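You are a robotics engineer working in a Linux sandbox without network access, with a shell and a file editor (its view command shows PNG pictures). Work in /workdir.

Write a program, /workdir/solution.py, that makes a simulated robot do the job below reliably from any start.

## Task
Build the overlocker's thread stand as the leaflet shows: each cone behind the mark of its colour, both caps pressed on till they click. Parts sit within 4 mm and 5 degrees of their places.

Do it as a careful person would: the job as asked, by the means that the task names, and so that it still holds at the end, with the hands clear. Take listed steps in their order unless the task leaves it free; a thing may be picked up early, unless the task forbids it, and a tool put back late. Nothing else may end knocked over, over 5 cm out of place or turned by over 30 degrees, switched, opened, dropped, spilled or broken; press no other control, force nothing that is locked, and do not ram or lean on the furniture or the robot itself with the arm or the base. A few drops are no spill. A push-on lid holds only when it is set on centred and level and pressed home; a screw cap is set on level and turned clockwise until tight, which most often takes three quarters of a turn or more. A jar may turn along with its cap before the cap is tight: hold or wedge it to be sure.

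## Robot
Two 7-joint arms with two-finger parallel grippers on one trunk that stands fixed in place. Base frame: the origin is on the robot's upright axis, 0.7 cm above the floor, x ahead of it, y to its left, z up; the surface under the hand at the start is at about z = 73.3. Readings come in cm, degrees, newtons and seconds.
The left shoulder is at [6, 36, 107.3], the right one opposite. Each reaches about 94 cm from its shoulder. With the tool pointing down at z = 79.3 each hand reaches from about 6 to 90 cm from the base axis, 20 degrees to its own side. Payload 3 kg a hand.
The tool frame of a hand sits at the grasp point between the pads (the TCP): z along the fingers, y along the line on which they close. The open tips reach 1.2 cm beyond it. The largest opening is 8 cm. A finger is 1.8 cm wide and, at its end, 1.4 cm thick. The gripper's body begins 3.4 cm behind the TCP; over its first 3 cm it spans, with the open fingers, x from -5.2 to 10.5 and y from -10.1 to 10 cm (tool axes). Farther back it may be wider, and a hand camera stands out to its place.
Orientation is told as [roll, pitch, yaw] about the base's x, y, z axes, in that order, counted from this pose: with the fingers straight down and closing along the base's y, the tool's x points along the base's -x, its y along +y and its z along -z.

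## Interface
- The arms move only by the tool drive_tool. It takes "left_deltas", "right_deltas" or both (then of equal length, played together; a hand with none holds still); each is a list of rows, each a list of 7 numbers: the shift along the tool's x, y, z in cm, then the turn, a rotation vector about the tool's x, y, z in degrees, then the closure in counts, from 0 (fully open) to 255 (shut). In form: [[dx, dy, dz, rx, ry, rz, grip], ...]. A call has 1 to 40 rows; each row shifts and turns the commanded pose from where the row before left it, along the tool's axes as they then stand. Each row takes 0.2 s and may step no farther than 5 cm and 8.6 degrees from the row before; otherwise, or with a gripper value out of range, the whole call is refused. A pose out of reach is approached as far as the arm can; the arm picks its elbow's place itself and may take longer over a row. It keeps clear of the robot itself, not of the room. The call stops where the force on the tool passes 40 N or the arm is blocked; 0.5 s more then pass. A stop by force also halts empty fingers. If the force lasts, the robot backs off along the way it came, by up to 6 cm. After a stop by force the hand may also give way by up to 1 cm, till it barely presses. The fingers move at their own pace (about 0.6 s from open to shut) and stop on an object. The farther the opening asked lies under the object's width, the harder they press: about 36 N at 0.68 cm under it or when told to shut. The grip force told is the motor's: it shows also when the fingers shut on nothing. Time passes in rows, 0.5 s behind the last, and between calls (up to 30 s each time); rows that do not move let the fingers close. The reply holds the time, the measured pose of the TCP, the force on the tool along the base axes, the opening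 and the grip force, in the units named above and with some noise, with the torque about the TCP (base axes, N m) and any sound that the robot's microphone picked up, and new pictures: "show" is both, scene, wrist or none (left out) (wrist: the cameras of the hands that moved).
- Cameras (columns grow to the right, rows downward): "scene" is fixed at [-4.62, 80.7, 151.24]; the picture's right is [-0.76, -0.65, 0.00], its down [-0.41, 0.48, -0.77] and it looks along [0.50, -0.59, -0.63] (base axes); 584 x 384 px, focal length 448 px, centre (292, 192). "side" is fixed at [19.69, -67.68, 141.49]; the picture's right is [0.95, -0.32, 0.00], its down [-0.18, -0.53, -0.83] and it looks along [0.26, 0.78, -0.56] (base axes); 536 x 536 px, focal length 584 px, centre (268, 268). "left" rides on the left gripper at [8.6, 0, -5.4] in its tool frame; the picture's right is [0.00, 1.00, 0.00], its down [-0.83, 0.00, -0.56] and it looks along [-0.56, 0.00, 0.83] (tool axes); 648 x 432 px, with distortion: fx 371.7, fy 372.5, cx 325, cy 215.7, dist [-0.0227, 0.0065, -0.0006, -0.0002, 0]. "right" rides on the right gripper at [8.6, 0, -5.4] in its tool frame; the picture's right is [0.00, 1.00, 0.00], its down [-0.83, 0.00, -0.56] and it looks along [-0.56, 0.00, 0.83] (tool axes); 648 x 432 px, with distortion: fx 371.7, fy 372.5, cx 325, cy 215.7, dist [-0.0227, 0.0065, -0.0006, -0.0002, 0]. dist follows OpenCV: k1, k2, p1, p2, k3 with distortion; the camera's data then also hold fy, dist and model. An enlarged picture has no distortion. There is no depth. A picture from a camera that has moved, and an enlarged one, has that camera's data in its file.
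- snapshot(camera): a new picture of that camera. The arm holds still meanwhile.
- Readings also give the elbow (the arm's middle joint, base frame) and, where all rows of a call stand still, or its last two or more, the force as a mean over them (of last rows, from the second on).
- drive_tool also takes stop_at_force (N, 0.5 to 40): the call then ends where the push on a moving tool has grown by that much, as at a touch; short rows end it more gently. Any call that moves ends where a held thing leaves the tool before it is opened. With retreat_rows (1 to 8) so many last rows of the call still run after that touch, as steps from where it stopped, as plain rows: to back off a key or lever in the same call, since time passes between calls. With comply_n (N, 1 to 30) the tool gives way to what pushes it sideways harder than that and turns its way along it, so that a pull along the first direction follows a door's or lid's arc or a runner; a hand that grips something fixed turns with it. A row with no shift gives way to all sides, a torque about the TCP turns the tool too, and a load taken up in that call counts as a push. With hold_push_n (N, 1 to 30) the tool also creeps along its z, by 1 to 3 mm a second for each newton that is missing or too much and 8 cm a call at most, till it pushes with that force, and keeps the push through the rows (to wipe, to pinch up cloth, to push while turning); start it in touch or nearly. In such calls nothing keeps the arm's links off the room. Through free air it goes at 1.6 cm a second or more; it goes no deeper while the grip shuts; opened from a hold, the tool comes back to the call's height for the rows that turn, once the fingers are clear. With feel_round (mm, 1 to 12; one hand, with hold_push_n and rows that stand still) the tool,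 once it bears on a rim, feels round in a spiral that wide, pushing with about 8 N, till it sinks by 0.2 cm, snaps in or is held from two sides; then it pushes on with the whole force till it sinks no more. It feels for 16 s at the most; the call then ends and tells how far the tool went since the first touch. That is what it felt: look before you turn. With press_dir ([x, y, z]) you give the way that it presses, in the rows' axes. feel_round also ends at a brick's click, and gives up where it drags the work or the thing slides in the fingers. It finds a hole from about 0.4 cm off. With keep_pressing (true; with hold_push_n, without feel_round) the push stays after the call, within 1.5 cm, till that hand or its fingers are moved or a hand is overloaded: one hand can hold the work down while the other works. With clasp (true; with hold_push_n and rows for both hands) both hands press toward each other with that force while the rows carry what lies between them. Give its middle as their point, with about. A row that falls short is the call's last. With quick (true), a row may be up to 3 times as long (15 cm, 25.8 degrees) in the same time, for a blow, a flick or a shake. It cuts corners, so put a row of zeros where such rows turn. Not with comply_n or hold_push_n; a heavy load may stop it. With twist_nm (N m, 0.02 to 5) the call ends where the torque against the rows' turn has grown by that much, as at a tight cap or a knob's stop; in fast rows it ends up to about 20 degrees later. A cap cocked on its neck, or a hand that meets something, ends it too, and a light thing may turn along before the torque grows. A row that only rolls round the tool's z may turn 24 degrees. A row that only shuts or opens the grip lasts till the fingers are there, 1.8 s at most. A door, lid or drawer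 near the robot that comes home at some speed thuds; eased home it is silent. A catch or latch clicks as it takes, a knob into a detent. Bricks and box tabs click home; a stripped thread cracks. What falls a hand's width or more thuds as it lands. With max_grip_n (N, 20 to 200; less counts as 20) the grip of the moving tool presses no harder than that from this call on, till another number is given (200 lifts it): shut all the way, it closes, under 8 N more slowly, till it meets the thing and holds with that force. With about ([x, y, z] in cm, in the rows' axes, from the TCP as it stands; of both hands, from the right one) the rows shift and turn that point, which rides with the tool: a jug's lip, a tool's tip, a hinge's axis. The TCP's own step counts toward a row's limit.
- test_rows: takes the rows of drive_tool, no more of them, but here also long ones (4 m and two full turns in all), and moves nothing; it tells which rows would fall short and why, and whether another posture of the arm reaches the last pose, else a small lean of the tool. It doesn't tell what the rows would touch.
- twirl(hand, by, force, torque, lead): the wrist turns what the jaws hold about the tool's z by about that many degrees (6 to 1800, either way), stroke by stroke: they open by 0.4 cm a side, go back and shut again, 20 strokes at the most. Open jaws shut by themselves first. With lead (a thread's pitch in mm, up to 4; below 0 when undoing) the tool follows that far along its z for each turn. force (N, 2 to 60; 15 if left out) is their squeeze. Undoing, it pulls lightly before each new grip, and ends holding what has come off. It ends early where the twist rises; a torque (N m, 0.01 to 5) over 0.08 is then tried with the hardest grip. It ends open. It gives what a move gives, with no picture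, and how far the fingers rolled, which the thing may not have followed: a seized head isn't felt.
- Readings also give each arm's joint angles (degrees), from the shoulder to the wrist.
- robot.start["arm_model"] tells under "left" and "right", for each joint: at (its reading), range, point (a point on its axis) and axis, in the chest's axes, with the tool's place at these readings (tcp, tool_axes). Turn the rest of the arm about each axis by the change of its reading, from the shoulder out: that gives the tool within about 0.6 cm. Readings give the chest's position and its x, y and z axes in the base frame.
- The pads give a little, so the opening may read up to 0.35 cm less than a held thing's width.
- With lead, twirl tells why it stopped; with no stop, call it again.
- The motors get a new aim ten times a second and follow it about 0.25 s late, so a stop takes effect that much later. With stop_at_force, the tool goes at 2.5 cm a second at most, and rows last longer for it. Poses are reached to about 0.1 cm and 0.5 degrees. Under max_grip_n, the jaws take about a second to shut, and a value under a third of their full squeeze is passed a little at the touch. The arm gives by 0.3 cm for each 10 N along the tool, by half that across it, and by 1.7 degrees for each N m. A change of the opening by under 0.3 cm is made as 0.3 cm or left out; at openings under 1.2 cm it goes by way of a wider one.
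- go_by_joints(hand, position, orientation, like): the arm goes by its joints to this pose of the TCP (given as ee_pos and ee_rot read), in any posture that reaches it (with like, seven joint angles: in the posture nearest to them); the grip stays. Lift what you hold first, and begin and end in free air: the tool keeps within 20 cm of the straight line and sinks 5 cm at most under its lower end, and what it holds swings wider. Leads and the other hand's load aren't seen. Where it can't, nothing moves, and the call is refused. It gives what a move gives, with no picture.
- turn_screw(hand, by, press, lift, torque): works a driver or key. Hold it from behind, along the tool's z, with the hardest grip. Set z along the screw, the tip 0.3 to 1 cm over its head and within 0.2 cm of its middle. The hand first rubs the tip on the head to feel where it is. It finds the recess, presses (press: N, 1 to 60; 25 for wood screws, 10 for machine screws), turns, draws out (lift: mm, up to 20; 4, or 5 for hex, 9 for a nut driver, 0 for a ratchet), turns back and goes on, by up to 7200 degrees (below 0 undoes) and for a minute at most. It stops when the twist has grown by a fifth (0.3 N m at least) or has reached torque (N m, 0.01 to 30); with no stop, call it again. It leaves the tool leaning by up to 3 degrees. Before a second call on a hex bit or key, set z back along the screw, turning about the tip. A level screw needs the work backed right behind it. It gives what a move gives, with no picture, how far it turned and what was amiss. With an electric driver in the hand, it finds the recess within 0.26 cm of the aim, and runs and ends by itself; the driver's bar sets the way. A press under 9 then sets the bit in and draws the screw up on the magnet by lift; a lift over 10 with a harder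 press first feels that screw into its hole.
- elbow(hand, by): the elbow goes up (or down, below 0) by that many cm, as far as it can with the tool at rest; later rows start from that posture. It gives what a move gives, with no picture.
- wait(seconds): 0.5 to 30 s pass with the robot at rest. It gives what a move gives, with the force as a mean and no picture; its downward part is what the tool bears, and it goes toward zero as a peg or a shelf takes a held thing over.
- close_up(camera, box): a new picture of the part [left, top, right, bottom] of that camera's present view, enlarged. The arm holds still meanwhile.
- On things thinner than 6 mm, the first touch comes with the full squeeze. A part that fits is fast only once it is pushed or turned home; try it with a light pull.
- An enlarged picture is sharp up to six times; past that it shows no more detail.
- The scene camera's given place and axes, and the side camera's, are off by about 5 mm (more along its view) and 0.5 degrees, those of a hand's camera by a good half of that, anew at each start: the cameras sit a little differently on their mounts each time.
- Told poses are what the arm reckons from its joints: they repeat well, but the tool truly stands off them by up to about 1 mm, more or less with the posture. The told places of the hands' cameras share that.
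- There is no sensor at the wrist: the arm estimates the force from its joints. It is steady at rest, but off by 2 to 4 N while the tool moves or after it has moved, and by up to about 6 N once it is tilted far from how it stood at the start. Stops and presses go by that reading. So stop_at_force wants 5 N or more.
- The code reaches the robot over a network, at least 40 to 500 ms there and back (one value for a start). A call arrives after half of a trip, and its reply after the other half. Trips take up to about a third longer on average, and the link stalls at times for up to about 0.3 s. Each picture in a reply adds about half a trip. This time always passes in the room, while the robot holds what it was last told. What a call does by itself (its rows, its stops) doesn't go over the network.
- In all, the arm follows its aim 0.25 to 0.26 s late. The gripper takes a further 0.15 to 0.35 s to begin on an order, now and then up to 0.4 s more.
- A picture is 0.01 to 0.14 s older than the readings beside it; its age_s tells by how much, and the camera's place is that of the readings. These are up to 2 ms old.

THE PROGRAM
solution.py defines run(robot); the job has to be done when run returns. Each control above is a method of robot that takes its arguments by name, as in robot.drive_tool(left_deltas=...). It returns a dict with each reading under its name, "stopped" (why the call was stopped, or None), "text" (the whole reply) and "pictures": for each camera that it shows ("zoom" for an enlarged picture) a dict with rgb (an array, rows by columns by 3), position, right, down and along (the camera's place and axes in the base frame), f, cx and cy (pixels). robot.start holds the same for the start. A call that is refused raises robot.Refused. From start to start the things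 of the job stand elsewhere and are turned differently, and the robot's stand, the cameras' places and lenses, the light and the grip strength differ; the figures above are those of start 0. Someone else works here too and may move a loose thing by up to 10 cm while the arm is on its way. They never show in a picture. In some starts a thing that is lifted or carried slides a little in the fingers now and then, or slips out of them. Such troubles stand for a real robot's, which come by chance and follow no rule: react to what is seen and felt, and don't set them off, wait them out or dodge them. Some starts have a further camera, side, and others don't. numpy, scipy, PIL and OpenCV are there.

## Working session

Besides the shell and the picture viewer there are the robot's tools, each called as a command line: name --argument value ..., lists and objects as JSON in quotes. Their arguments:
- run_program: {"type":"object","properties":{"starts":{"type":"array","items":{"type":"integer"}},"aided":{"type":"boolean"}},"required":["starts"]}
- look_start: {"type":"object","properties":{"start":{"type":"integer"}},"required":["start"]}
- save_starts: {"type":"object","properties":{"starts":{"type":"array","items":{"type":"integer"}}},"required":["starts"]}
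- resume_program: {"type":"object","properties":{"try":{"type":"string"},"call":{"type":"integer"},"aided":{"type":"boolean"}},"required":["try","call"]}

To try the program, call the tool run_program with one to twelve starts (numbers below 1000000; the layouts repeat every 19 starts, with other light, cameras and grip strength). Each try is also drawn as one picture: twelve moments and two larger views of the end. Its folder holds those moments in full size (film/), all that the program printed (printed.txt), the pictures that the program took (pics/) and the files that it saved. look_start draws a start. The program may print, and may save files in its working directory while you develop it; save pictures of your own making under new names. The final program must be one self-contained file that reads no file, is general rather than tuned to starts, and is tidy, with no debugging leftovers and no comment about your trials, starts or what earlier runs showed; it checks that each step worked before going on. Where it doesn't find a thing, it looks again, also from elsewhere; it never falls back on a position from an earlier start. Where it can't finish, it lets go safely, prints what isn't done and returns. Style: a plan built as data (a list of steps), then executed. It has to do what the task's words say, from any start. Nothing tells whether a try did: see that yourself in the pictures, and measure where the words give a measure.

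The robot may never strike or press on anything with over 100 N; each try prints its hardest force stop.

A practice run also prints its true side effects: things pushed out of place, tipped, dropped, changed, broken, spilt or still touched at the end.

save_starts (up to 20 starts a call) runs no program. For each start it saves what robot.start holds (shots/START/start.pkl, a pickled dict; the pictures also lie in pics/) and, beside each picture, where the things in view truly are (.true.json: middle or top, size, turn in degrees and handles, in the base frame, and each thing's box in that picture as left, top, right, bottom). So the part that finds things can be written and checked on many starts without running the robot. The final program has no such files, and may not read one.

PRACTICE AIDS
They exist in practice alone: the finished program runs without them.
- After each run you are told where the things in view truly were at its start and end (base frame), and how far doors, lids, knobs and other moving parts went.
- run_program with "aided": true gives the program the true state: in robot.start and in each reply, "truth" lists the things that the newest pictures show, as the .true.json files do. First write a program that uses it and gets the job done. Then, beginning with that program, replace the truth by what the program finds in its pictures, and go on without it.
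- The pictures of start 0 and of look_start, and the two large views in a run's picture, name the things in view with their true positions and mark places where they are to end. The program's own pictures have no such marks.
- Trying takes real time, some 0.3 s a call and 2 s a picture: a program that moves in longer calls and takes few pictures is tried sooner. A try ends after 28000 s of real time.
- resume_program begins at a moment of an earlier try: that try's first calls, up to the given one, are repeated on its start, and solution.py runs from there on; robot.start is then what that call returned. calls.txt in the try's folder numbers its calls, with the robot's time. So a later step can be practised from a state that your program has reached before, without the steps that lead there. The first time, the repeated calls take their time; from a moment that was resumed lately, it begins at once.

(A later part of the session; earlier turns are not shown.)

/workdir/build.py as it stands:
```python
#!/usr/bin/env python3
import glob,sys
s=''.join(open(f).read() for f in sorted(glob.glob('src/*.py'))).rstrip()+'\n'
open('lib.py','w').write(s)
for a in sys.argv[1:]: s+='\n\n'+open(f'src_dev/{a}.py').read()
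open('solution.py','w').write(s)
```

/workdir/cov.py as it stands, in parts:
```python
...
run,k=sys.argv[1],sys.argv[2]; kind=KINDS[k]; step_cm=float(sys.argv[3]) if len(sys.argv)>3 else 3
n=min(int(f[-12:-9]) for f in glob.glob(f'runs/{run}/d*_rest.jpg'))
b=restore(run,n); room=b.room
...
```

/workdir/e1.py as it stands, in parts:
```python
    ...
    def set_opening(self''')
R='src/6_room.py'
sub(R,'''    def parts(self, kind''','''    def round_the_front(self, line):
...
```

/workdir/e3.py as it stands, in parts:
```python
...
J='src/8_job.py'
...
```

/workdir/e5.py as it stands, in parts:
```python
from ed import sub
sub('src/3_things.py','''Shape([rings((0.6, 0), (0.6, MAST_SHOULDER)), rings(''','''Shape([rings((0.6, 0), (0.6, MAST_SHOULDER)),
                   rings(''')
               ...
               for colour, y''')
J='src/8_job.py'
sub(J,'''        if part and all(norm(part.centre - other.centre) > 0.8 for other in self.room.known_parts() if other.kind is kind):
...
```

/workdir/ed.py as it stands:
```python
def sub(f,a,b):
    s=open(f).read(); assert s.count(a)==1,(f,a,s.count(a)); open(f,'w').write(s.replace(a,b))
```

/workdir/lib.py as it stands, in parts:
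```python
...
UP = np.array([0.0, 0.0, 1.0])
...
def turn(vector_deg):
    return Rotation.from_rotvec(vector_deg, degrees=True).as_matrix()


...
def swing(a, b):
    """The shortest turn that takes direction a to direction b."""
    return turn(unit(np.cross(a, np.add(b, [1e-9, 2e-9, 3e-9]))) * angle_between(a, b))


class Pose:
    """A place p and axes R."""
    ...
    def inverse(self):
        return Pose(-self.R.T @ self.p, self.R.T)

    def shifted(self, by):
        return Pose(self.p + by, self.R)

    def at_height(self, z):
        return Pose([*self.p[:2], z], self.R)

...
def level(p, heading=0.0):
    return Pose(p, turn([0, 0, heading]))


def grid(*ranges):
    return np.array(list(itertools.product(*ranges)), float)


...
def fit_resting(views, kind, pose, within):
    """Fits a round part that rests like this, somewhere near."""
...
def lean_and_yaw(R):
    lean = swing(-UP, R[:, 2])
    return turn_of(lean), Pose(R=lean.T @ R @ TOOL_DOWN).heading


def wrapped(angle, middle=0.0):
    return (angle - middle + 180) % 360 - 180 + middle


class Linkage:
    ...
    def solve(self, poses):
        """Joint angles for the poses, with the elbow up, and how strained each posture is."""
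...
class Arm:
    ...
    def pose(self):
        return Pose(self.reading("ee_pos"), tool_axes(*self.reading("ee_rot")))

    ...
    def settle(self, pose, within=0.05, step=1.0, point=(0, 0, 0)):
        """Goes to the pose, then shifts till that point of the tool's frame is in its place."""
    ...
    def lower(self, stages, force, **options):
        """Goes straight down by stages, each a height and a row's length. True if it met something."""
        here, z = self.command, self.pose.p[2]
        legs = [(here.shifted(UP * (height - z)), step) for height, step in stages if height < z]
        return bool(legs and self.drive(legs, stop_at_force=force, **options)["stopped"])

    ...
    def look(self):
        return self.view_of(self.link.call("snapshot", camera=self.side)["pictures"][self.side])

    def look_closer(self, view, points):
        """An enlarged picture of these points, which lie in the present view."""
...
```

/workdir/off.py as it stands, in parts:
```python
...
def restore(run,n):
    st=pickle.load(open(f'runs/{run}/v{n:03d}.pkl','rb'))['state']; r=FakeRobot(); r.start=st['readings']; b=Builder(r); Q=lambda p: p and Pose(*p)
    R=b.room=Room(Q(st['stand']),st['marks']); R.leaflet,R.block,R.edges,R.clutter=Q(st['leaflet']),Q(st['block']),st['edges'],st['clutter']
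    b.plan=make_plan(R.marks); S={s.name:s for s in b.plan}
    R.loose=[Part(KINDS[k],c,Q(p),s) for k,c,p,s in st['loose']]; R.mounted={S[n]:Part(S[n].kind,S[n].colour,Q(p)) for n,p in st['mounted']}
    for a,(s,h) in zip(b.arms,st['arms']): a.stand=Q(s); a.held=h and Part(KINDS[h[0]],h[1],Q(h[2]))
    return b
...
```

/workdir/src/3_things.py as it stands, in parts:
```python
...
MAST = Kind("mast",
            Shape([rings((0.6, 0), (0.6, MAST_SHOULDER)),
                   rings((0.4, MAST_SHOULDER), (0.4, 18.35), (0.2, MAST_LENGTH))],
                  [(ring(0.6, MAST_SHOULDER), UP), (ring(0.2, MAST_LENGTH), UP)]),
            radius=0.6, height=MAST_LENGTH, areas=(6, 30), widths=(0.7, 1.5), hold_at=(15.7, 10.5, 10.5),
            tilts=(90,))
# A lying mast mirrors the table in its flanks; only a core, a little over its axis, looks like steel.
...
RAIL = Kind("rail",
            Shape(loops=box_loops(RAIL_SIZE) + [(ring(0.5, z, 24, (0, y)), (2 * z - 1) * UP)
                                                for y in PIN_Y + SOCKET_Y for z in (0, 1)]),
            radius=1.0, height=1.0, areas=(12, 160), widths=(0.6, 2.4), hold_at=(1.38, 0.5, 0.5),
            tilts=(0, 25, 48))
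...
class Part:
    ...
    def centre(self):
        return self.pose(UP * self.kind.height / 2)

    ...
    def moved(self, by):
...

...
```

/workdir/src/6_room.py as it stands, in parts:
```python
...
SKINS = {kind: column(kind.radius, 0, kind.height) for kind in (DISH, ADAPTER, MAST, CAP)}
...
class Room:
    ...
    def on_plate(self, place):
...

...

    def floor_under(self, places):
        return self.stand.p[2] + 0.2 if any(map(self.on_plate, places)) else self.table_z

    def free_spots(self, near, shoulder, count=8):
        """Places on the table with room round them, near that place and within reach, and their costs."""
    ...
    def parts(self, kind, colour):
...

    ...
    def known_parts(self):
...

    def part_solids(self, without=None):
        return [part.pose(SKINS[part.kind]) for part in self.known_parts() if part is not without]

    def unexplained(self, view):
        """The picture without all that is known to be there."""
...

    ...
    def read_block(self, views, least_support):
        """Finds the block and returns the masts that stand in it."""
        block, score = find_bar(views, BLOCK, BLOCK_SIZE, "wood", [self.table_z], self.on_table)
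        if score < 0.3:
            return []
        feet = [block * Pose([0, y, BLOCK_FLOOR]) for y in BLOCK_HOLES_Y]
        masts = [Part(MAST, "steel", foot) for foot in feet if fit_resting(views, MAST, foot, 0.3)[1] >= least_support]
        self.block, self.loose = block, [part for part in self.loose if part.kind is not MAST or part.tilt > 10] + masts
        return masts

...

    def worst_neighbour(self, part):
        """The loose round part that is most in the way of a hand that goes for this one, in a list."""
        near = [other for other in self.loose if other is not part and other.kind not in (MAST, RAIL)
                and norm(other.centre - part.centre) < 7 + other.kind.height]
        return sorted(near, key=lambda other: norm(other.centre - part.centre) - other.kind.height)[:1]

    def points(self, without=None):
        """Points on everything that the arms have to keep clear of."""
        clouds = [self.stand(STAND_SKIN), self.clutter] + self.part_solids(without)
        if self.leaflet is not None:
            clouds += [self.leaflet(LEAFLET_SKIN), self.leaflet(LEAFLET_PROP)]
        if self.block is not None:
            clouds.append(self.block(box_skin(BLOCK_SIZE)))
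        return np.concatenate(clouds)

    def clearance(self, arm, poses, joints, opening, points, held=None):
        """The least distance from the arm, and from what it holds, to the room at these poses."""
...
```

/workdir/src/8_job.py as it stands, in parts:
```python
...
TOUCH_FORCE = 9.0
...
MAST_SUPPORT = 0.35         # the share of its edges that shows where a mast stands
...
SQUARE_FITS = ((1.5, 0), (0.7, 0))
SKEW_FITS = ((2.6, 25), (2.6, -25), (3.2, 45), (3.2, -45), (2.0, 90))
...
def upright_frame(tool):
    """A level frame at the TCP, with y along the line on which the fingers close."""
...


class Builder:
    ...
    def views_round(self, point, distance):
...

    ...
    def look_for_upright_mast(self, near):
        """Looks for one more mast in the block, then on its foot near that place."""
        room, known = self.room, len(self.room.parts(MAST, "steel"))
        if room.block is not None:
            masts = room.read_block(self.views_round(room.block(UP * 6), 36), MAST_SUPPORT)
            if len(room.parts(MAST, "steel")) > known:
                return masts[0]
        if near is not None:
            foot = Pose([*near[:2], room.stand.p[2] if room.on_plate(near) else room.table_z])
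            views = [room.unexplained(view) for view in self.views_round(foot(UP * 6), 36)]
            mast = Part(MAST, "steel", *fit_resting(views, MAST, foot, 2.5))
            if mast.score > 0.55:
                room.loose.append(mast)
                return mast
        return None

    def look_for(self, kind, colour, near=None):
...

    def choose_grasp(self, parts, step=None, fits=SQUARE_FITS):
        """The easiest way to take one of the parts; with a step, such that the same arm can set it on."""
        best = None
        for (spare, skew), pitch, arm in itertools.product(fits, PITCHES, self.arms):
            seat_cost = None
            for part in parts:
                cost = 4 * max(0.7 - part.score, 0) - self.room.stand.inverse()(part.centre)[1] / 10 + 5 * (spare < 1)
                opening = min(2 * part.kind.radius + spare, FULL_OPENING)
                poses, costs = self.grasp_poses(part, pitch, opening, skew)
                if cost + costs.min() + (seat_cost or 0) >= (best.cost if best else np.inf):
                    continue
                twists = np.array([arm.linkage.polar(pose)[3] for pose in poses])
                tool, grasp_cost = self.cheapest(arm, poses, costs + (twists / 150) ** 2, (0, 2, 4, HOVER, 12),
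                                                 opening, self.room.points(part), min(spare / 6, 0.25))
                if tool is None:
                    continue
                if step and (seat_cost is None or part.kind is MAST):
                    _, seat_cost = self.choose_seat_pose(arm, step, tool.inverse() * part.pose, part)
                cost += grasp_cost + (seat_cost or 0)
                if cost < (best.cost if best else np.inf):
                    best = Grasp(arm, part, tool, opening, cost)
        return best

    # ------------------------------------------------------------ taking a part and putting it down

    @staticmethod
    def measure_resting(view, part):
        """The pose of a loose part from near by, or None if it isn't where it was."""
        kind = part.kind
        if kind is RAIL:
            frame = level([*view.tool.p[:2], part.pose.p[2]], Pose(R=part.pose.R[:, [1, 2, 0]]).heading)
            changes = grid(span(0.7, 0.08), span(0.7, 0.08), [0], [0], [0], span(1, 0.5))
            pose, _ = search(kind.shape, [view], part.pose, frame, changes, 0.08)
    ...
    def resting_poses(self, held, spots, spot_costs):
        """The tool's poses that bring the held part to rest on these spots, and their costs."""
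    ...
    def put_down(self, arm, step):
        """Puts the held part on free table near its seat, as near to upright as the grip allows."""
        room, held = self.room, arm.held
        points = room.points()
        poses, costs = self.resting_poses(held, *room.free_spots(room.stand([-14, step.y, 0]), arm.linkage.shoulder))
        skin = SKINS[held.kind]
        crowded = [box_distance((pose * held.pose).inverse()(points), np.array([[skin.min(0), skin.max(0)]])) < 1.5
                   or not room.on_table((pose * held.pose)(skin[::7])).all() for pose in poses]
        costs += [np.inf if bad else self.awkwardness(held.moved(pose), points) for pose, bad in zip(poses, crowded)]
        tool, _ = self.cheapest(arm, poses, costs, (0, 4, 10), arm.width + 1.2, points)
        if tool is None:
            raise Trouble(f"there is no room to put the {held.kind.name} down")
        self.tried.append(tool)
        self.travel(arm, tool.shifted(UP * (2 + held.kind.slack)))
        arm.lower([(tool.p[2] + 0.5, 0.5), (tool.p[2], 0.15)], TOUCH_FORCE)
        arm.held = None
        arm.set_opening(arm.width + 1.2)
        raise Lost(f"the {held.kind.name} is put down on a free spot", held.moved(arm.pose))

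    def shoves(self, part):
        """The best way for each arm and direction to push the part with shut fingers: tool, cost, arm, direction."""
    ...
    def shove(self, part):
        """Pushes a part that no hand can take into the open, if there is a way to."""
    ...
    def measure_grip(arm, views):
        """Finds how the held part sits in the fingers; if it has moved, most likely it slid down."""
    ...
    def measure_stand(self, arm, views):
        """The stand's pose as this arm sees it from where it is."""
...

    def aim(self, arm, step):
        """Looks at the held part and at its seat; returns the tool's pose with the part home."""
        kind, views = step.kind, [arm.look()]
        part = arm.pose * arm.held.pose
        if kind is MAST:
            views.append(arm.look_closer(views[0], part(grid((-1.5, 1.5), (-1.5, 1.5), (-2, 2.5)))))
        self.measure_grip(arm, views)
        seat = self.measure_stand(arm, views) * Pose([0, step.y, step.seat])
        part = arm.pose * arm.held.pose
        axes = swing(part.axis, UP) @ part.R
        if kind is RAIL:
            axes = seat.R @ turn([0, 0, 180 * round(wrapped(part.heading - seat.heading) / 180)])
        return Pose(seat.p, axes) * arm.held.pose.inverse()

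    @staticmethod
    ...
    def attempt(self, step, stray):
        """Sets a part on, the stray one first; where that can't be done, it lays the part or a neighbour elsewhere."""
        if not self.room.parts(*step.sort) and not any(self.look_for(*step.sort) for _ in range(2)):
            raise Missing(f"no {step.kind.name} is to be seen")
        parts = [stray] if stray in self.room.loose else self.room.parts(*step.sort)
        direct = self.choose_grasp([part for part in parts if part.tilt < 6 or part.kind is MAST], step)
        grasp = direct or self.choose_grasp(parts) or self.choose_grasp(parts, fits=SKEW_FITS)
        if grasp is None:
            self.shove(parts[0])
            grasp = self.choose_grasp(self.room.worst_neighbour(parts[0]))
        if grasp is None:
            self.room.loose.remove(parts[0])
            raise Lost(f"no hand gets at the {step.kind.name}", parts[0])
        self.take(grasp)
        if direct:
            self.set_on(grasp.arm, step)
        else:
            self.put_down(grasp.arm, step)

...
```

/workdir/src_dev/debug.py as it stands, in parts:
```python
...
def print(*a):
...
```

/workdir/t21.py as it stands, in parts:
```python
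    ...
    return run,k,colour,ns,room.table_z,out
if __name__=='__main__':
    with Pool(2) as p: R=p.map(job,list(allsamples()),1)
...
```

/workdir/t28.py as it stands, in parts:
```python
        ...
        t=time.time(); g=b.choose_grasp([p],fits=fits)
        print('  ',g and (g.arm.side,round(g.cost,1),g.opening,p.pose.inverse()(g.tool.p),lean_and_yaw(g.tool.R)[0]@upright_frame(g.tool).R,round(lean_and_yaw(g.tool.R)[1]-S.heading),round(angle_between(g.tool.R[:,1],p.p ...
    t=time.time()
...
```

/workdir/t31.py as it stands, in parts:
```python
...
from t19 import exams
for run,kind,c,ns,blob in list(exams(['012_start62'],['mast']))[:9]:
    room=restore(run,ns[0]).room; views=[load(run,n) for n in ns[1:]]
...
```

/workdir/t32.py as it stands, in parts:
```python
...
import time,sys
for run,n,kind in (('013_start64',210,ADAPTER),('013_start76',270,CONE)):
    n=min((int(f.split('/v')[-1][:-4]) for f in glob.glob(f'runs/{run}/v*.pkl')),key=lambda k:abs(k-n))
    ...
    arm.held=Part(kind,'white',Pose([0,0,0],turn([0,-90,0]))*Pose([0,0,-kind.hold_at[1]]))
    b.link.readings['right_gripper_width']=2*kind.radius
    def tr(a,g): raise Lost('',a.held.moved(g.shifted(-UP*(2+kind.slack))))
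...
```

```bash
cd /workdir && mkdir -p old/v5 && cp src/* old/v5/ && cat > e6.py <<'EOF'
from ed import sub
R='src/6_room.py'; J='src/8_job.py'
sub('src/3_things.py','tilts=(90,))','tilts=(0, 90))')
sub(R,'''    def part_solids(self, without=None):
        return [part.pose(SKINS[part.kind]) for part in self.known_parts() if part is not without]''',
'''    def part_solids(self, *without):
        return [part.pose(SKINS[part.kind]) for part in self.known_parts() if part not in without]''')
sub(R,'''    def points(self, without=None):''','''    def points(self, *without):''')
sub(R,'self.part_solids(without)','self.part_solids(*without)')
sub(R,'''        self.block, self.loose = block, [part for part in self.loose if part.kind is not MAST or part.tilt > 10] + masts
''','''        self.block = block
        self.loose = [part for part in self.loose if part.kind is not MAST or not self.in_block(part)] + masts
''')
sub(R,'''    def floor_under(self, places):''','''    def in_block(self, mast):
        return self.block is not None and mast.tilt < 10 and norm((mast.pose.p - self.block.p)[:2]) < 4.5

    def floor_under(self, places):''')
sub(R,'''    def worst_neighbour(self, part):
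        """The loose round part that is most in the way of a hand that goes for this one, in a list."""
        near = [other for other in self.loose if other is not part and other.kind not in (MAST, RAIL)
                and norm(other.centre - part.centre) < 7 + other.kind.height]
        return sorted(near, key=lambda other: norm(other.centre - part.centre) - other.kind.height)[:1]
''','''    def neighbours(self, part):
        """The loose round parts that are most likely in the way of an arm that goes for this one."""
        def leeway(other):
            return norm((other.centre - part.centre)[:2]) - 2.5 * (other.centre[2] - self.table_z)

        return sorted((other for other in self.loose if other is not part and other.kind is not RAIL
                       and leeway(other) < 7), key=leeway)[:4]
''')
sub(J,'''        """Looks for one more mast in the block, then on its foot near that place."""
        room, known = self.room, len(self.room.parts(MAST, "steel"))
        if room.block is not None:
            masts = room.read_block(self.views_round(room.block(UP * 6), 36), MAST_SUPPORT)
            if len(room.parts(MAST, "steel")) > known:
                return masts[0]
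        if near is not None:
            foot = Pose([*near[:2], room.stand.p[2] if room.on_plate(near) else room.table_z])
            views = [room.unexplained(view) for view in self.views_round(foot(UP * 6), 36)]
            mast = Part(MAST, "steel", *fit_resting(views, MAST, foot, 2.5))
            if mast.score > 0.55:
                room.loose.append(mast)
                return mast
        return None
''','''        """Looks for one more mast on its foot near that place, then in the block."""
        room, known = self.room, len(self.room.parts(MAST, "steel"))
        if near is not None:
            guess = Part(MAST, "steel", Pose([*near[:2], room.stand.p[2] if room.on_plate(near) else room.table_z]))
            if not room.in_block(guess):
                room.loose.append(guess)
                views = self.views_round(guess.pose(UP * 6), 36)
                room.loose.remove(guess)
                mast = Part(*guess.sort, *fit_resting(list(map(room.unexplained, views)), MAST, guess.pose, 2.5))
                if mast.score > 0.55:
                    room.loose.append(mast)
                    return mast
        if room.block is not None:
            masts = room.read_block(self.views_round(room.block(UP * 6), 36), MAST_SUPPORT)
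            if len(room.parts(MAST, "steel")) > known:
                return masts[0]
        return None
''')
sub(J,'''    def choose_grasp(self, parts, step=None, fits=SQUARE_FITS):''','''    def choose_grasp(self, parts, step=None, fits=SQUARE_FITS, ignored=()):''')
sub(J,'''                                                 opening, self.room.points(part), min(spare / 6, 0.25))''','''                                                 opening, self.room.points(part, *ignored), min(spare / 6, 0.25))''')
sub(J,'''    # ------------------------------------------------------------ taking a part and putting it down
''','''    def choose_obstacle(self, part):
        """The grasp for a neighbour that has to be put aside before a hand gets at the part."""
        near = self.room.neighbours(part)
        if not near or not self.choose_grasp([part], ignored=near):
            return None
        groups = [group for count in range(len(near)) for group in itertools.combinations(near, count + 1)]
        best, best_cost = None, np.inf
        for group in groups:
            grasp = self.choose_grasp([part], ignored=group)
            if grasp and grasp.cost + 3 * len(group) < best_cost:
                best, best_cost = group, grasp.cost + 3 * len(group)
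        return self.choose_grasp(best)

    # ------------------------------------------------------------ taking a part and putting it down
''')
sub(J,'''        """Puts the held part on free table near its seat, as near to upright as the grip allows."""
        room, held = self.room, arm.held
        points = room.points()
        poses, costs = self.resting_poses(held, *room.free_spots(room.stand([-14, step.y, 0]), arm.linkage.shoulder))
''','''        """Puts the held part near its seat, or aside if it isn't the step's, as upright as the grip allows."""
        room, held = self.room, arm.held
        points, near = room.points(), [-14, step.y, 0] if held.sort == step.sort else [-6, 52 * arm.sign, 0]
        poses, costs = self.resting_poses(held, *room.free_spots(room.stand(near), arm.linkage.shoulder))
''')
sub(J,'''        self.travel(arm, tool.shifted(UP * (2 + held.kind.slack)))
        arm.lower([(tool.p[2] + 0.5, 0.5), (tool.p[2], 0.15)], TOUCH_FORCE)
''','''        self.travel(arm, tool.shifted(UP * (2 + held.kind.slack)))
        if held.kind is MAST and held.moved(tool).tilt < 10:
            self.inspect_load(arm)
            tool = self.righted(arm, (tool * held.pose).p - 0.3 * UP)
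            arm.settle(tool.at_height(arm.pose.p[2]), 0.15)
        arm.lower([(tool.p[2] + 0.8, 0.5), (tool.p[2], 0.15)], TOUCH_FORCE)
''')
sub(J,'''    def aim(self, arm, step):
        """Looks at the held part and at its seat; returns the tool's pose with the part home."""
        kind, views = step.kind, [arm.look()]
        part = arm.pose * arm.held.pose
        if kind is MAST:
            views.append(arm.look_closer(views[0], part(grid((-1.5, 1.5), (-1.5, 1.5), (-2, 2.5)))))
        self.measure_grip(arm, views)
        seat = self.measure_stand(arm, views) * Pose([0, step.y, step.seat])
        part = arm.pose * arm.held.pose
        axes = swing(part.axis, UP) @ part.R
        if kind is RAIL:
            axes = seat.R @ turn([0, 0, 180 * round(wrapped(part.heading - seat.heading) / 180)])
        return Pose(seat.p, axes) * arm.held.pose.inverse()
''','''    def inspect_load(self, arm):
        """Looks how the held part sits in the fingers, and returns the pictures."""
        views, part = [arm.look()], arm.pose * arm.held.pose
        if arm.held.kind is MAST:
            views.append(arm.look_closer(views[0], part(grid((-1.5, 1.5), (-1.5, 1.5), (-2, 2.5)))))
        self.measure_grip(arm, views)
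        return views

    @staticmethod
    def righted(arm, place):
        """The tool's pose with the held part upright on that place."""
        part = arm.pose * arm.held.pose
        return Pose(place, swing(part.axis, UP) @ part.R) * arm.held.pose.inverse()

    def aim(self, arm, step):
        """Looks at the held part and at its seat; returns the tool's pose with the part home."""
        seat = self.measure_stand(arm, self.inspect_load(arm)) * Pose([0, step.y, step.seat])
        if step.kind is not RAIL:
            return self.righted(arm, seat.p)
        way_round = 180 * round(wrapped((arm.pose * arm.held.pose).heading - seat.heading) / 180)
        return seat * level([0, 0, 0], way_round) * arm.held.pose.inverse()
''')
sub(J,'''        grasp = direct or self.choose_grasp(parts) or self.choose_grasp(parts, fits=SKEW_FITS)
        if grasp is None:
            self.shove(parts[0])
            grasp = self.choose_grasp(self.room.worst_neighbour(parts[0]))
''','''        grasp = direct or self.choose_grasp(parts) or self.choose_obstacle(parts[0]) \\
            or self.choose_grasp(parts, fits=SKEW_FITS)
        if grasp is None:
            self.shove(parts[0])
            grasp = self.choose_grasp(self.room.neighbours(parts[0])[:1])
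''')
EOF
python3 e6.py && ./build.py debug && cat > dry.py <<'EOF'
"""planner-only dry run of the whole plan"""
from off import *
import sys,time
RUNS={0:'012_start57',1:'012_start58',2:'012_start59',3:'012_start60',4:'012_start61',5:'012_start62',6:'013_start63',7:'013_start64',8:'013_start65',9:'015_start9',10:'015_start10',11:'015_start11'}
try: RUNS.update(eval(open('layouts.txt').read()))
except FileNotFoundError: pass
def fresh(layout):
    run=RUNS[layout]; r=glob.glob(f'runs/{run}/d*_rest.jpg')
    return restore(run,min(int(f[-12:-9]) for f in r) if r else 38)
def put(b,g,step):
    room=b.room; held=replace(g.part,pose=g.tool.inverse()*g.part.pose); arm=g.arm; arm.held=held; got=[]
    def travel(a,goal): got.append(goal.shifted(-UP*(2+held.kind.slack))); raise KeyError
    b.travel=travel; b.link.readings[arm.side+'_gripper_width']=2*held.kind.radius
    try: b.put_down(arm,step)
    except KeyError: pass
    arm.held=None; room.loose.append(held.moved(got[0])); return room.loose[-1]
def desc(b,g): 
    l,y=lean_and_yaw(g.tool.R); J,S=g.arm.linkage.solve([g.tool]); gap=b.room.clearance(g.arm,[g.tool],J,g.opening,b.room.points(g.part))
    return f"{g.part.kind.name}{b.room.stand.inverse()(g.part.centre)[:2].round().astype(int)} {g.arm.side[0]} lean{(l@upright_frame(g.tool).R)[:2].round().astype(int)} y{y:.0f} gap{gap:.1f} q4 {J[0,3]:.0f}"
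def dry_step(b,step,stray=None):
    out=[]; b.tried=[]
    for _ in range(6):
        ev=[]
        b.take=lambda g:(ev.append(g),out.append(desc(b,g)),b.room.loose.remove(g.part))
        b.set_on=lambda a,s:ev.append('set'); pd=b.put_down
        b.put_down=lambda a,s:ev.append('put')
        def travel(a,goal): raise KeyError
        b.travel=travel
        try: b.attempt(step,stray)
        except KeyError: out.append('SHOVE'); return None,out
        except Lost: out.append('FAIL'); return False,out
        finally: del b.put_down
        if ev[1]=='set': b.room.mounted[step]=Part(*step.sort,b.room.stand*Pose([0,step.y,step.seat])); return True,out
        try: p=put(b,ev[0],step)
        except Trouble: out.append('NOPUT'); return False,out
        out.append(f'put{b.room.stand.inverse()(p.centre)[:2].round().astype(int)} tilt{p.tilt:.0f}'); stray=p if p.sort==step.sort else stray
    return False,out+['LOOP']
if __name__=='__main__':
  for layout in map(int,sys.argv[1:]):
    b=fresh(layout); print('layout',layout)
    for step in b.plan:
        t=time.time(); ok,out=dry_step(b,step)
        if len(out)>1 or 'lean[0 0]' not in out[0] or float(out[0].split('gap')[1].split()[0])<.8: print('  ',step.name,' | '.join(out),f'{time.time()-t:.0f}s')
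        if not ok: break
EOF
(python3 dry.py 9 10 11 0 1 2 > /tmp/a.txt 2>&1 &  python3 dry.py 3 4 5 6 7 8 > /tmp/b.txt 2>&1; wait); cat /tmp/a.txt /tmp/b.txt
```

```text
layout 9
   dish on pin 1 dish[  8 -16] l lean[ 0 12] y20 gap1.5 q4 75 3s
   dish on pin 2 dish[ -7 -34] l lean[  0 -12] y-30 gap1.5 q4 84 2s
   dish on pin 3 dish[-23 -35] l lean[  0 -12] y-60 gap3.8 q4 103 2s
   dish on pin 4 mast[  6 -28] r lean[0 0] y60 gap1.8 q4 89 | put[-11 -53] tilt0 | mast[  6 -34] r lean[0 0] y20 gap4.0 q4 92 | put[-15 -45] tilt0 | dish[ 15 -31] r lean[  0 -12] y70 gap1.0 q4 64 21s
   adapter on pin 1 adapter[-16  -8] l lean[ 0 12] y-40 gap4.0 q4 132 2s
   adapter on pin 2 adapter[-14 -23] l lean[ 0 12] y-30 gap1.8 q4 101 2s
   adapter on pin 3 adapter[ -7 -22] r lean[ 0 12] y30 gap1.5 q4 108 1s
   adapter on pin 4 adapter[ -4 -45] r lean[ 0 12] y-10 gap1.6 q4 105 1s
   green cone cone[-16  23] r lean[  0 -12] y120 gap1.7 q4 67 1s
   left mast mast[-15 -45] l lean[  0 -12] y-50 gap4.0 q4 65 1s
   guide rail rail[11 20] l lean[  0 -12] y-75 gap1.1 q4 122 2s
layout 10
   dish on pin 1 dish[-13 -18] l lean[ 0 12] y-40 gap2.7 q4 93 2s
   dish on pin 2 dish[ -1 -26] l lean[  0 -12] y-50 gap1.6 q4 74 2s
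   dish on pin 3 dish[-10 -33] r lean[  0 -12] y-40 gap3.8 q4 132 2s
   dish on pin 4 dish[  0 -36] r lean[  0 -12] y30 gap1.6 q4 119 1s
   adapter on pin 1 adapter[-23   2] l lean[ 0 12] y-30 gap3.6 q4 140 2s
   adapter on pin 2 adapter[-12  -7] r lean[  0 -12] y60 gap2.0 q4 117 2s
   adapter on pin 3 adapter[-21 -10] r lean[  0 -12] y90 gap4.0 q4 132 1s
   adapter on pin 4 mast[  6 -28] r lean[0 0] y50 gap2.1 q4 94 | put[ -5 -51] tilt0 | mast[  6 -34] r lean[0 0] y10 gap4.0 q4 98 | put[-15 -53] tilt0 | adapter[ 23 -23] r lean[  0 -34] y50 gap0.6 q4 43 21s
   left mast mast[ -5 -51] r lean[  0 -34] y110 gap1.4 q4 111 2s
   guide rail rail[ 9 18] l lean[ 0 12] y92 gap1.3 q4 93 5s
layout 11
   dish on pin 1 dish[-16   0] l lean[ 0 12] y-30 gap3.2 q4 134 2s
   dish on pin 2 dish[-13 -29] l lean[  0 -12] y-40 gap3.4 q4 98 2s
   dish on pin 3 dish[ -3 -37] r lean[  0 -12] y20 gap2.5 q4 109 1s
   dish on pin 4 mast[  6 -34] r lean[0 0] y60 gap1.9 q4 74 | put[ -7 -53] tilt0 | dish[ 16 -38] r lean[  0 -24] y20 gap0.6 q4 55 11s
   adapter on pin 1 adapter[-22   8] l lean[ 0 12] y-50 gap1.6 q4 152 3s
   adapter on pin 2 adapter[-19  14] r lean[  0 -12] y60 gap1.6 q4 90 2s
   adapter on pin 3 adapter[  9 -15] l lean[ 0 12] y40 gap1.4 q4 61 1s
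   adapter on pin 4 adapter[  2 -49] r lean[ 0 12] y10 gap2.2 q4 69 1s
   green cone cone[-20  22] r lean[  0 -12] y70 gap4.0 q4 71 1s
   left mast mast[  6 -28] l lean[  0 -12] y-30 gap4.0 q4 64 1s
   guide rail rail[ 9 20] l lean[ 0 24] y104 gap1.1 q4 109 3s
layout 0
   dish on pin 1 dish[-10   5] l lean[ 0 12] y-0 gap2.1 q4 149 2s
   dish on pin 2 dish[-19 -22] l lean[ 0 12] y-50 gap4.0 q4 122 2s
   dish on pin 3 dish[  0 -45] r lean[ 0 12] y30 gap2.4 q4 114 3s
   dish on pin 4 dish[  7 -20] l lean[  0 -12] y-30 gap0.3 q4 107 2s
   adapter on pin 1 adapter[-19   2] l lean[ 0 12] y-30 gap2.5 q4 160 2s
   adapter on pin 2 adapter[-21  -7] l lean[ 0 12] y-40 gap4.0 q4 151 2s
   adapter on pin 3 adapter[ -6 -33] l lean[ 0 12] y-40 gap2.0 q4 82 2s
   adapter on pin 4 adapter[-21 -34] l lean[ 0 12] y-60 gap4.0 q4 100 1s
   green cone cone[-17  24] l lean[ 0 24] y10 gap3.3 q4 164 2s
   guide rail rail[ 9 20] l lean[ 0 12] y100 gap1.1 q4 128 3s
   left cap cap[-10  19] l lean[ 0 12] y-30 gap1.1 q4 157 3s
   right cap cap[-15  14] r lean[  0 -12] y100 gap2.2 q4 84 2s
layout 1
   dish on pin 1 dish[-20  -3] l lean[ 0 12] y-30 gap1.6 q4 134 2s
   dish on pin 2 dish[  9 -17] r lean[ 0 12] y10 gap1.4 q4 65 2s
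   dish on pin 3 dish[ -4 -37] r lean[ 0 12] y-0 gap1.4 q4 115 1s
   dish on pin 4 dish[ 11 -43] r lean[  0 -12] y-20 gap1.2 q4 95 1s
   adapter on pin 1 adapter[ 8 -7] r lean[  0 -12] y10 gap1.9 q4 84 2s
   adapter on pin 2 adapter[-13 -14] r lean[  0 -12] y90 gap2.3 q4 132 2s
   adapter on pin 3 adapter[-12 -22] r lean[ 0 12] y30 gap4.0 q4 126 1s
   adapter on pin 4 adapter[  1 -25] l lean[  0 -12] y-30 gap0.9 q4 78 2s
   green cone cone[-20  25] r lean[  0 -12] y70 gap4.0 q4 86 1s
   left mast mast[  6 -28] r lean[  0 -24] y-10 gap1.3 q4 116 2s
   guide rail rail[ 9 20] l lean[ 0 24] y98 gap1.5 q4 112 3s
layout 2
   dish on pin 1 dish[-15 -20] l lean[ 0 12] y-40 gap2.0 q4 129 2s
   dish on pin 2 dish[  2 -22] l lean[  0 -12] y-60 gap0.6 q4 113 3s
   dish on pin 3 dish[ 16 -34] r lean[  0 -24] y120 gap1.4 q4 80 2s
   dish on pin 4 dish[ 16 -46] r lean[ 0 12] y10 gap1.6 q4 88 1s
   adapter on pin 1 adapter[-21  20] l lean[ 0 12] y10 gap0.9 q4 161 2s
   adapter on pin 2 adapter[-8 -5] l lean[ 0 12] y-0 gap1.3 q4 134 2s
   adapter on pin 3 adapter[ -6 -22] r lean[  0 -12] y80 gap1.8 q4 126 1s
   adapter on pin 4 adapter[-16 -36] r lean[ 0 12] y30 gap4.0 q4 146 1s
   guide rail rail[ 9 20] l lean[ 0 12] y87 gap1.6 q4 102 3s
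layout 3
   dish on pin 1 dish[-11 -23] l lean[ 0 12] y-30 gap1.8 q4 109 3s
   dish on pin 2 dish[ 7 -4] l lean[ 0 12] y30 gap0.4 q4 101 3s
   dish on pin 3 dish[ -2 -35] l lean[  0 -12] y-20 gap2.0 q4 87 1s
   dish on pin 4 dish[  8 -43] r lean[  0 -12] y50 gap1.4 q4 112 1s
   adapter on pin 1 adapter[-17  -9] l lean[ 0 12] y-40 gap2.5 q4 139 2s
   adapter on pin 2 adapter[-22 -19] l lean[ 0 12] y-50 gap4.0 q4 131 2s
   adapter on pin 3 adapter[  9 -19] r lean[ 0 12] y20 gap1.7 q4 71 1s
   adapter on pin 4 adapter[-14 -41] l lean[ 0 12] y-60 gap4.0 q4 68 1s
   guide rail rail[ 9 20] l lean[ 0 24] y93 gap1.6 q4 111 2s
layout 4
   dish on pin 1 dish[-14 -23] l lean[ 0 12] y-40 gap3.0 q4 101 2s
   dish on pin 2 dish[ -2 -31] l lean[  0 -12] y-30 gap1.5 q4 80 2s
   dish on pin 3 dish[-13 -35] l lean[ 0 12] y-40 gap4.0 q4 64 1s
   dish on pin 4 dish[ 14 -45] r lean[  0 -24] y-10 gap1.4 q4 53 1s
   adapter on pin 1 adapter[-20   9] l lean[ 0 12] y-10 gap2.4 q4 151 2s
   adapter on pin 2 adapter[-14   2] l lean[ 0 12] y-40 gap1.9 q4 136 2s
   adapter on pin 3 adapter[-11  -7] l lean[  0 -12] y30 gap2.8 q4 131 1s
   adapter on pin 4 adapter[  7 -22] l lean[ 0 12] y50 gap0.5 q4 56 2s
   left mast mast[  6 -28] l lean[  0 -12] y-20 gap1.7 q4 73 1s
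   guide rail rail[ 9 16] l lean[ 0 24] y103 gap1.5 q4 102 3s
layout 5
   dish on pin 1 dish[ 8 -6] l lean[ 0 12] y10 gap1.3 q4 89 2s
   dish on pin 2 dish[  7 -21] l lean[  0 -12] y-70 gap0.7 q4 89 3s
   dish on pin 3 dish[-16 -37] l lean[  0 -12] y-60 gap3.1 q4 105 1s
   dish on pin 4 dish[ -3 -45] r lean[ 0 12] y10 gap4.0 q4 137 1s
   adapter on pin 1 adapter[-24   8] r lean[  0 -12] y60 gap3.8 q4 111 2s
   adapter on pin 2 adapter[-12  -3] r lean[ 0 12] y50 gap1.7 q4 104 2s
   adapter on pin 3 adapter[-18 -13] r lean[ 0 12] y50 gap4.0 q4 129 1s
   adapter on pin 4 adapter[ -9 -24] r lean[ 0 12] y30 gap4.0 q4 133 1s
   guide rail rail[ 9 18] l lean[ 0 24] y86 gap1.2 q4 104 3s
layout 6
   dish on pin 1 dish[10 -7] r lean[  0 -12] y20 gap1.7 q4 65 2s
   dish on pin 2 dish[ -2 -27] r lean[  0 -12] y40 gap1.9 q4 119 2s
   dish on pin 3 dish[-11 -32] r lean[ 0 12] y20 gap3.3 q4 123 1s
   dish on pin 4 dish[ -4 -44] r lean[ 0 12] y10 gap2.4 q4 109 1s
   adapter on pin 1 adapter[-15   0] l lean[ 0 12] y-30 gap2.4 q4 146 2s
   adapter on pin 2 adapter[-16  -7] r lean[  0 -12] y90 gap4.0 q4 126 2s
   adapter on pin 4 adapter[-20 -27] r lean[ 0 12] y30 gap4.0 q4 140 1s
   green cone cone[-14  28] l lean[ 0 12] y10 gap1.3 q4 166 1s
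   red cone cone[-16  38] l lean[ 0 24] y40 gap2.6 q4 159 2s
   guide rail rail[10 20] l lean[ 0 24] y104 gap1.3 q4 125 2s
   right cap cap[-16  18] r lean[  0 -12] y70 gap3.8 q4 85 2s
layout 7
   dish on pin 1 dish[-17 -15] l lean[ 0 12] y-50 gap1.6 q4 100 2s
   dish on pin 3 dish[ -7 -33] r lean[ 0 12] y10 gap3.5 q4 118 2s
   dish on pin 4 dish[ 15 -31] r lean[ 0 24] y-60 gap1.6 q4 40 2s
   adapter on pin 1 adapter[-20  -4] l lean[ 0 12] y-60 gap1.7 q4 120 2s
   adapter on pin 2 adapter[-10  -6] l lean[ 0 12] y-30 gap2.1 q4 97 2s
   adapter on pin 3 adapter[  8 -21] r lean[ 0 12] y30 gap1.1 q4 67 2s
   adapter on pin 4 adapter[  1 -23] l lean[  0 -12] y-60 gap1.4 q4 59 1s
   left mast mast[  6 -28] r lean[  0 -34] y-50 gap2.9 q4 106 2s
   guide rail rail[ 5 18] l lean[ 0 34] y85 gap1.6 q4 82 2s
layout 8
   dish on pin 1 dish[-15 -11] l lean[ 0 12] y-50 gap2.5 q4 109 2s
   dish on pin 2 dish[-13 -25] l lean[ 0 12] y-60 gap3.3 q4 75 2s
   dish on pin 3 dish[ -3 -28] l lean[  0 -12] y-70 gap2.0 q4 74 2s
   dish on pin 4 dish[ 18 -34] r lean[ 0 12] y-60 gap1.4 q4 106 1s
   adapter on pin 1 adapter[-19   4] l lean[ 0 12] y-40 gap2.9 q4 137 2s
   adapter on pin 2 adapter[-13  -2] l lean[ 0 12] y-50 gap1.5 q4 120 2s
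   adapter on pin 3 adapter[10 -8] l lean[  0 -12] y-20 gap1.3 q4 78 2s
   adapter on pin 4 adapter[ 10 -21] r lean[ 0 12] y20 gap1.5 q4 112 1s
   guide rail rail[10 20] l lean[ 0 24] y78 gap1.4 q4 95 3s
```

run_program --starts '[9,10,11]' --aided true

```text
start 9: the program ran to its end; ended at 908 s after 413 calls; force stops 0; side effects: none; picture: runs/017_start9/film.png
truly, at the start (base frame, cm): cone dish middle [58.8, -16.9, 75.0], turned 70.0 degrees; cone adapter middle [56.0, -5.3, 76.0], turned 119.0 degrees; overlock cone middle [49.2, 56.0, 79.7], turned -62.0 degrees; cone dish middle [43.0, -21.3, 75.0], turned 126.0 degrees; cone adapter middle [43.5, 6.7, 76.0], turned 77.0 degrees; overlock cone middle [36.1, 36.8, 79.7], turned -118.0 degrees; cone dish middle [79.6, -8.0, 75.0], turned 41.0 degrees; cone adapter middle [49.8, -7.0, 76.0], turned -154.0 degrees; overlock cone middle [40.1, 52.6, 79.7], turned 82.0 degrees; cone dish middle [69.4, 4.7, 75.0], turned -67.0 degrees; cone adapter middle [65.1, -26.6, 76.0], turned -89.0 degrees; overlock cone middle [48.5, 42.3, 79.7], turned -72.0 degrees; stand mast middle [70.0, -7.1, 84.1], turned -75.0 degrees; stand mast middle [71.6, -13.2, 84.1], turned -75.0 degrees; thread guide rail middle [62.6, 40.3, 76.1], turned -74.0 degrees; mast cap middle [44.3, 34.4, 75.4], turned -14.0 degrees
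truly, at the end (base frame, cm): cone dish middle [56.1, 21.9, 76.4], turned 115.0 degrees; cone adapter middle [58.0, 14.6, 77.8], turned 104.0 degrees; overlock cone middle [54.1, 29.3, 81.5], turned -59.0 degrees; cone dish middle [58.0, 14.6, 76.4], turned -168.0 degrees; cone adapter middle [54.1, 29.3, 77.8], turned 117.0 degrees; overlock cone middle [56.1, 21.9, 81.5], turned -178.0 degrees; cone dish middle [60.0, 7.3, 76.4], turned -2.0 degrees; cone adapter middle [56.0, 22.0, 77.8], turned -109.0 degrees; overlock cone middle [58.0, 14.6, 81.5], turned 110.0 degrees; cone dish middle [54.1, 29.3, 76.4], turned -68.0 degrees; cone adapter middle [59.9, 7.2, 77.8], turned -73.0 degrees; overlock cone middle [59.9, 7.2, 81.5], turned -102.0 degrees; stand mast middle [61.4, 1.6, 85.1], turned -106.0 degrees; stand mast middle [52.6, 34.9, 85.1], turned 53.0 degrees; thread guide rail middle [57.0, 18.3, 92.8], turned -75.0 degrees; mast cap middle [52.6, 34.9, 94.4], turned 0.0 degrees

start 10: the program ran to its end; ended at 963 s after 409 calls; force stops 0; side effects: none; picture: runs/017_start10/film.png
truly, at the start (base frame, cm): cone dish middle [52.8, -7.6, 75.2], turned 40.0 degrees; cone adapter middle [42.4, 12.1, 76.2], turned -57.0 degrees; overlock cone middle [62.5, 51.4, 79.9], turned -61.0 degrees; cone dish middle [56.4, -22.9, 75.2], turned -160.0 degrees; cone adapter middle [44.0, 0.5, 76.2], turned 81.0 degrees; overlock cone middle [51.6, 32.7, 79.9], turned -84.0 degrees; cone dish middle [64.6, -14.8, 75.2], turned -105.0 degrees; cone adapter middle [89.0, -11.7, 76.2], turned 26.0 degrees; overlock cone middle [54.1, 42.2, 79.9], turned -84.0 degrees; cone dish middle [65.8, -25.3, 75.2], turned 154.0 degrees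; cone adapter middle [53.5, 4.0, 76.2], turned 170.0 degrees; overlock cone middle [67.5, 38.7, 79.9], turned -67.0 degrees; stand mast middle [71.9, -16.7, 84.3], turned -89.0 degrees; stand mast middle [72.0, -23.1, 84.3], turned -89.0 degrees; thread guide rail middle [74.1, 29.4, 76.3], turned -88.0 degrees; mast cap middle [53.7, 12.5, 75.6], turned 123.0 degrees
truly, at the end (base frame, cm): cone dish middle [65.0, 22.3, 76.6], turned 86.0 degrees; cone adapter middle [65.0, 22.3, 78.0], turned -26.0 degrees; overlock cone middle [65.0, 22.3, 81.7], turned -74.0 degrees; cone dish middle [65.3, 7.1, 76.6], turned -112.0 degrees; cone adapter middle [65.4, 7.1, 78.0], turned -14.0 degrees; overlock cone middle [65.1, 14.6, 81.7], turned -68.0 degrees; cone dish middle [65.2, 14.7, 76.6], turned -58.0 degrees; cone adapter middle [65.4, -0.5, 78.0], turned -32.0 degrees; overlock cone middle [65.3, 7.2, 81.7], turned -137.0 degrees; cone dish middle [65.5, -0.5, 76.6], turned 126.0 degrees; cone adapter middle [65.1, 14.7, 78.0], turned 111.0 degrees; overlock cone middle [65.4, -0.5, 81.7], turned -110.0 degrees; stand mast middle [65.6, -6.3, 85.3], turned -120.0 degrees; stand mast middle [64.8, 28.1, 85.3], turned -133.0 degrees; thread guide rail middle [65.1, 11.0, 93.0], turned 91.0 degrees; mast cap middle [65.6, -6.3, 94.6], turned 94.0 degrees

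start 11: the program ran to its end; ended at 969 s after 398 calls; force stops 0; side effects: none; picture: runs/017_start11/film.png
truly, at the start (base frame, cm): cone dish middle [47.4, 15.5, 74.2], turned 158.0 degrees; cone adapter middle [40.7, 28.0, 75.2], turned -60.0 degrees; overlock cone middle [55.0, 55.8, 78.8], turned -106.0 degrees; cone dish middle [57.1, -11.9, 74.2], turned 165.0 degrees; cone adapter middle [74.6, 6.4, 75.2], turned 32.0 degrees; overlock cone middle [37.9, 36.2, 78.8], turned -56.0 degrees; cone dish middle [68.9, -17.6, 74.2], turned -5.0 degrees; cone adapter middle [76.4, -28.2, 75.2], turned 69.0 degrees; overlock cone middle [43.3, 56.9, 78.8], turned -105.0 degrees; cone dish middle [87.1, -13.5, 74.2], turned -151.0 degrees; cone adapter middle [40.0, 21.7, 75.2], turned 160.0 degrees; overlock cone middle [56.9, 46.0, 78.8], turned 50.0 degrees; stand mast middle [75.1, -6.3, 83.3], turned -76.0 degrees; stand mast middle [76.6, -12.5, 83.3], turned -76.0 degrees; thread guide rail middle [67.3, 41.0, 75.3], turned -76.0 degrees; mast cap middle [47.8, 31.9, 74.6], turned -58.0 degrees
truly, at the end (base frame, cm): cone dish middle [60.1, 30.4, 75.6], turned -159.0 degrees; cone adapter middle [61.9, 23.0, 77.0], turned -115.0 degrees; overlock cone middle [60.2, 30.5, 80.6], turned -137.0 degrees; cone dish middle [61.9, 23.1, 75.6], turned -137.0 degrees; cone adapter middle [63.6, 15.6, 77.0], turned 1.0 degrees; overlock cone middle [61.9, 23.1, 80.6], turned -72.0 degrees; cone dish middle [63.7, 15.7, 75.6], turned 3.0 degrees; overlock cone middle [63.7, 15.7, 80.6], turned -77.0 degrees; cone dish middle [65.4, 8.3, 75.6], turned -153.0 degrees; cone adapter middle [60.1, 30.5, 77.0], turned -124.0 degrees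; overlock cone middle [65.5, 8.3, 80.6], turned 19.0 degrees; stand mast middle [58.7, 36.0, 84.3], turned -32.0 degrees; stand mast middle [66.8, 2.6, 84.3], turned -111.0 degrees; thread guide rail middle [62.7, 19.3, 92.0], turned 104.0 degrees; mast cap middle [58.7, 36.0, 93.5], turned -89.0 degrees; mast cap middle [66.8, 2.6, 93.5], turned -156.0 degrees
```

```bash
cd /workdir && ./rep.py 016 -s | cut -c1-220 | head -80
```

```text
(no output)
```

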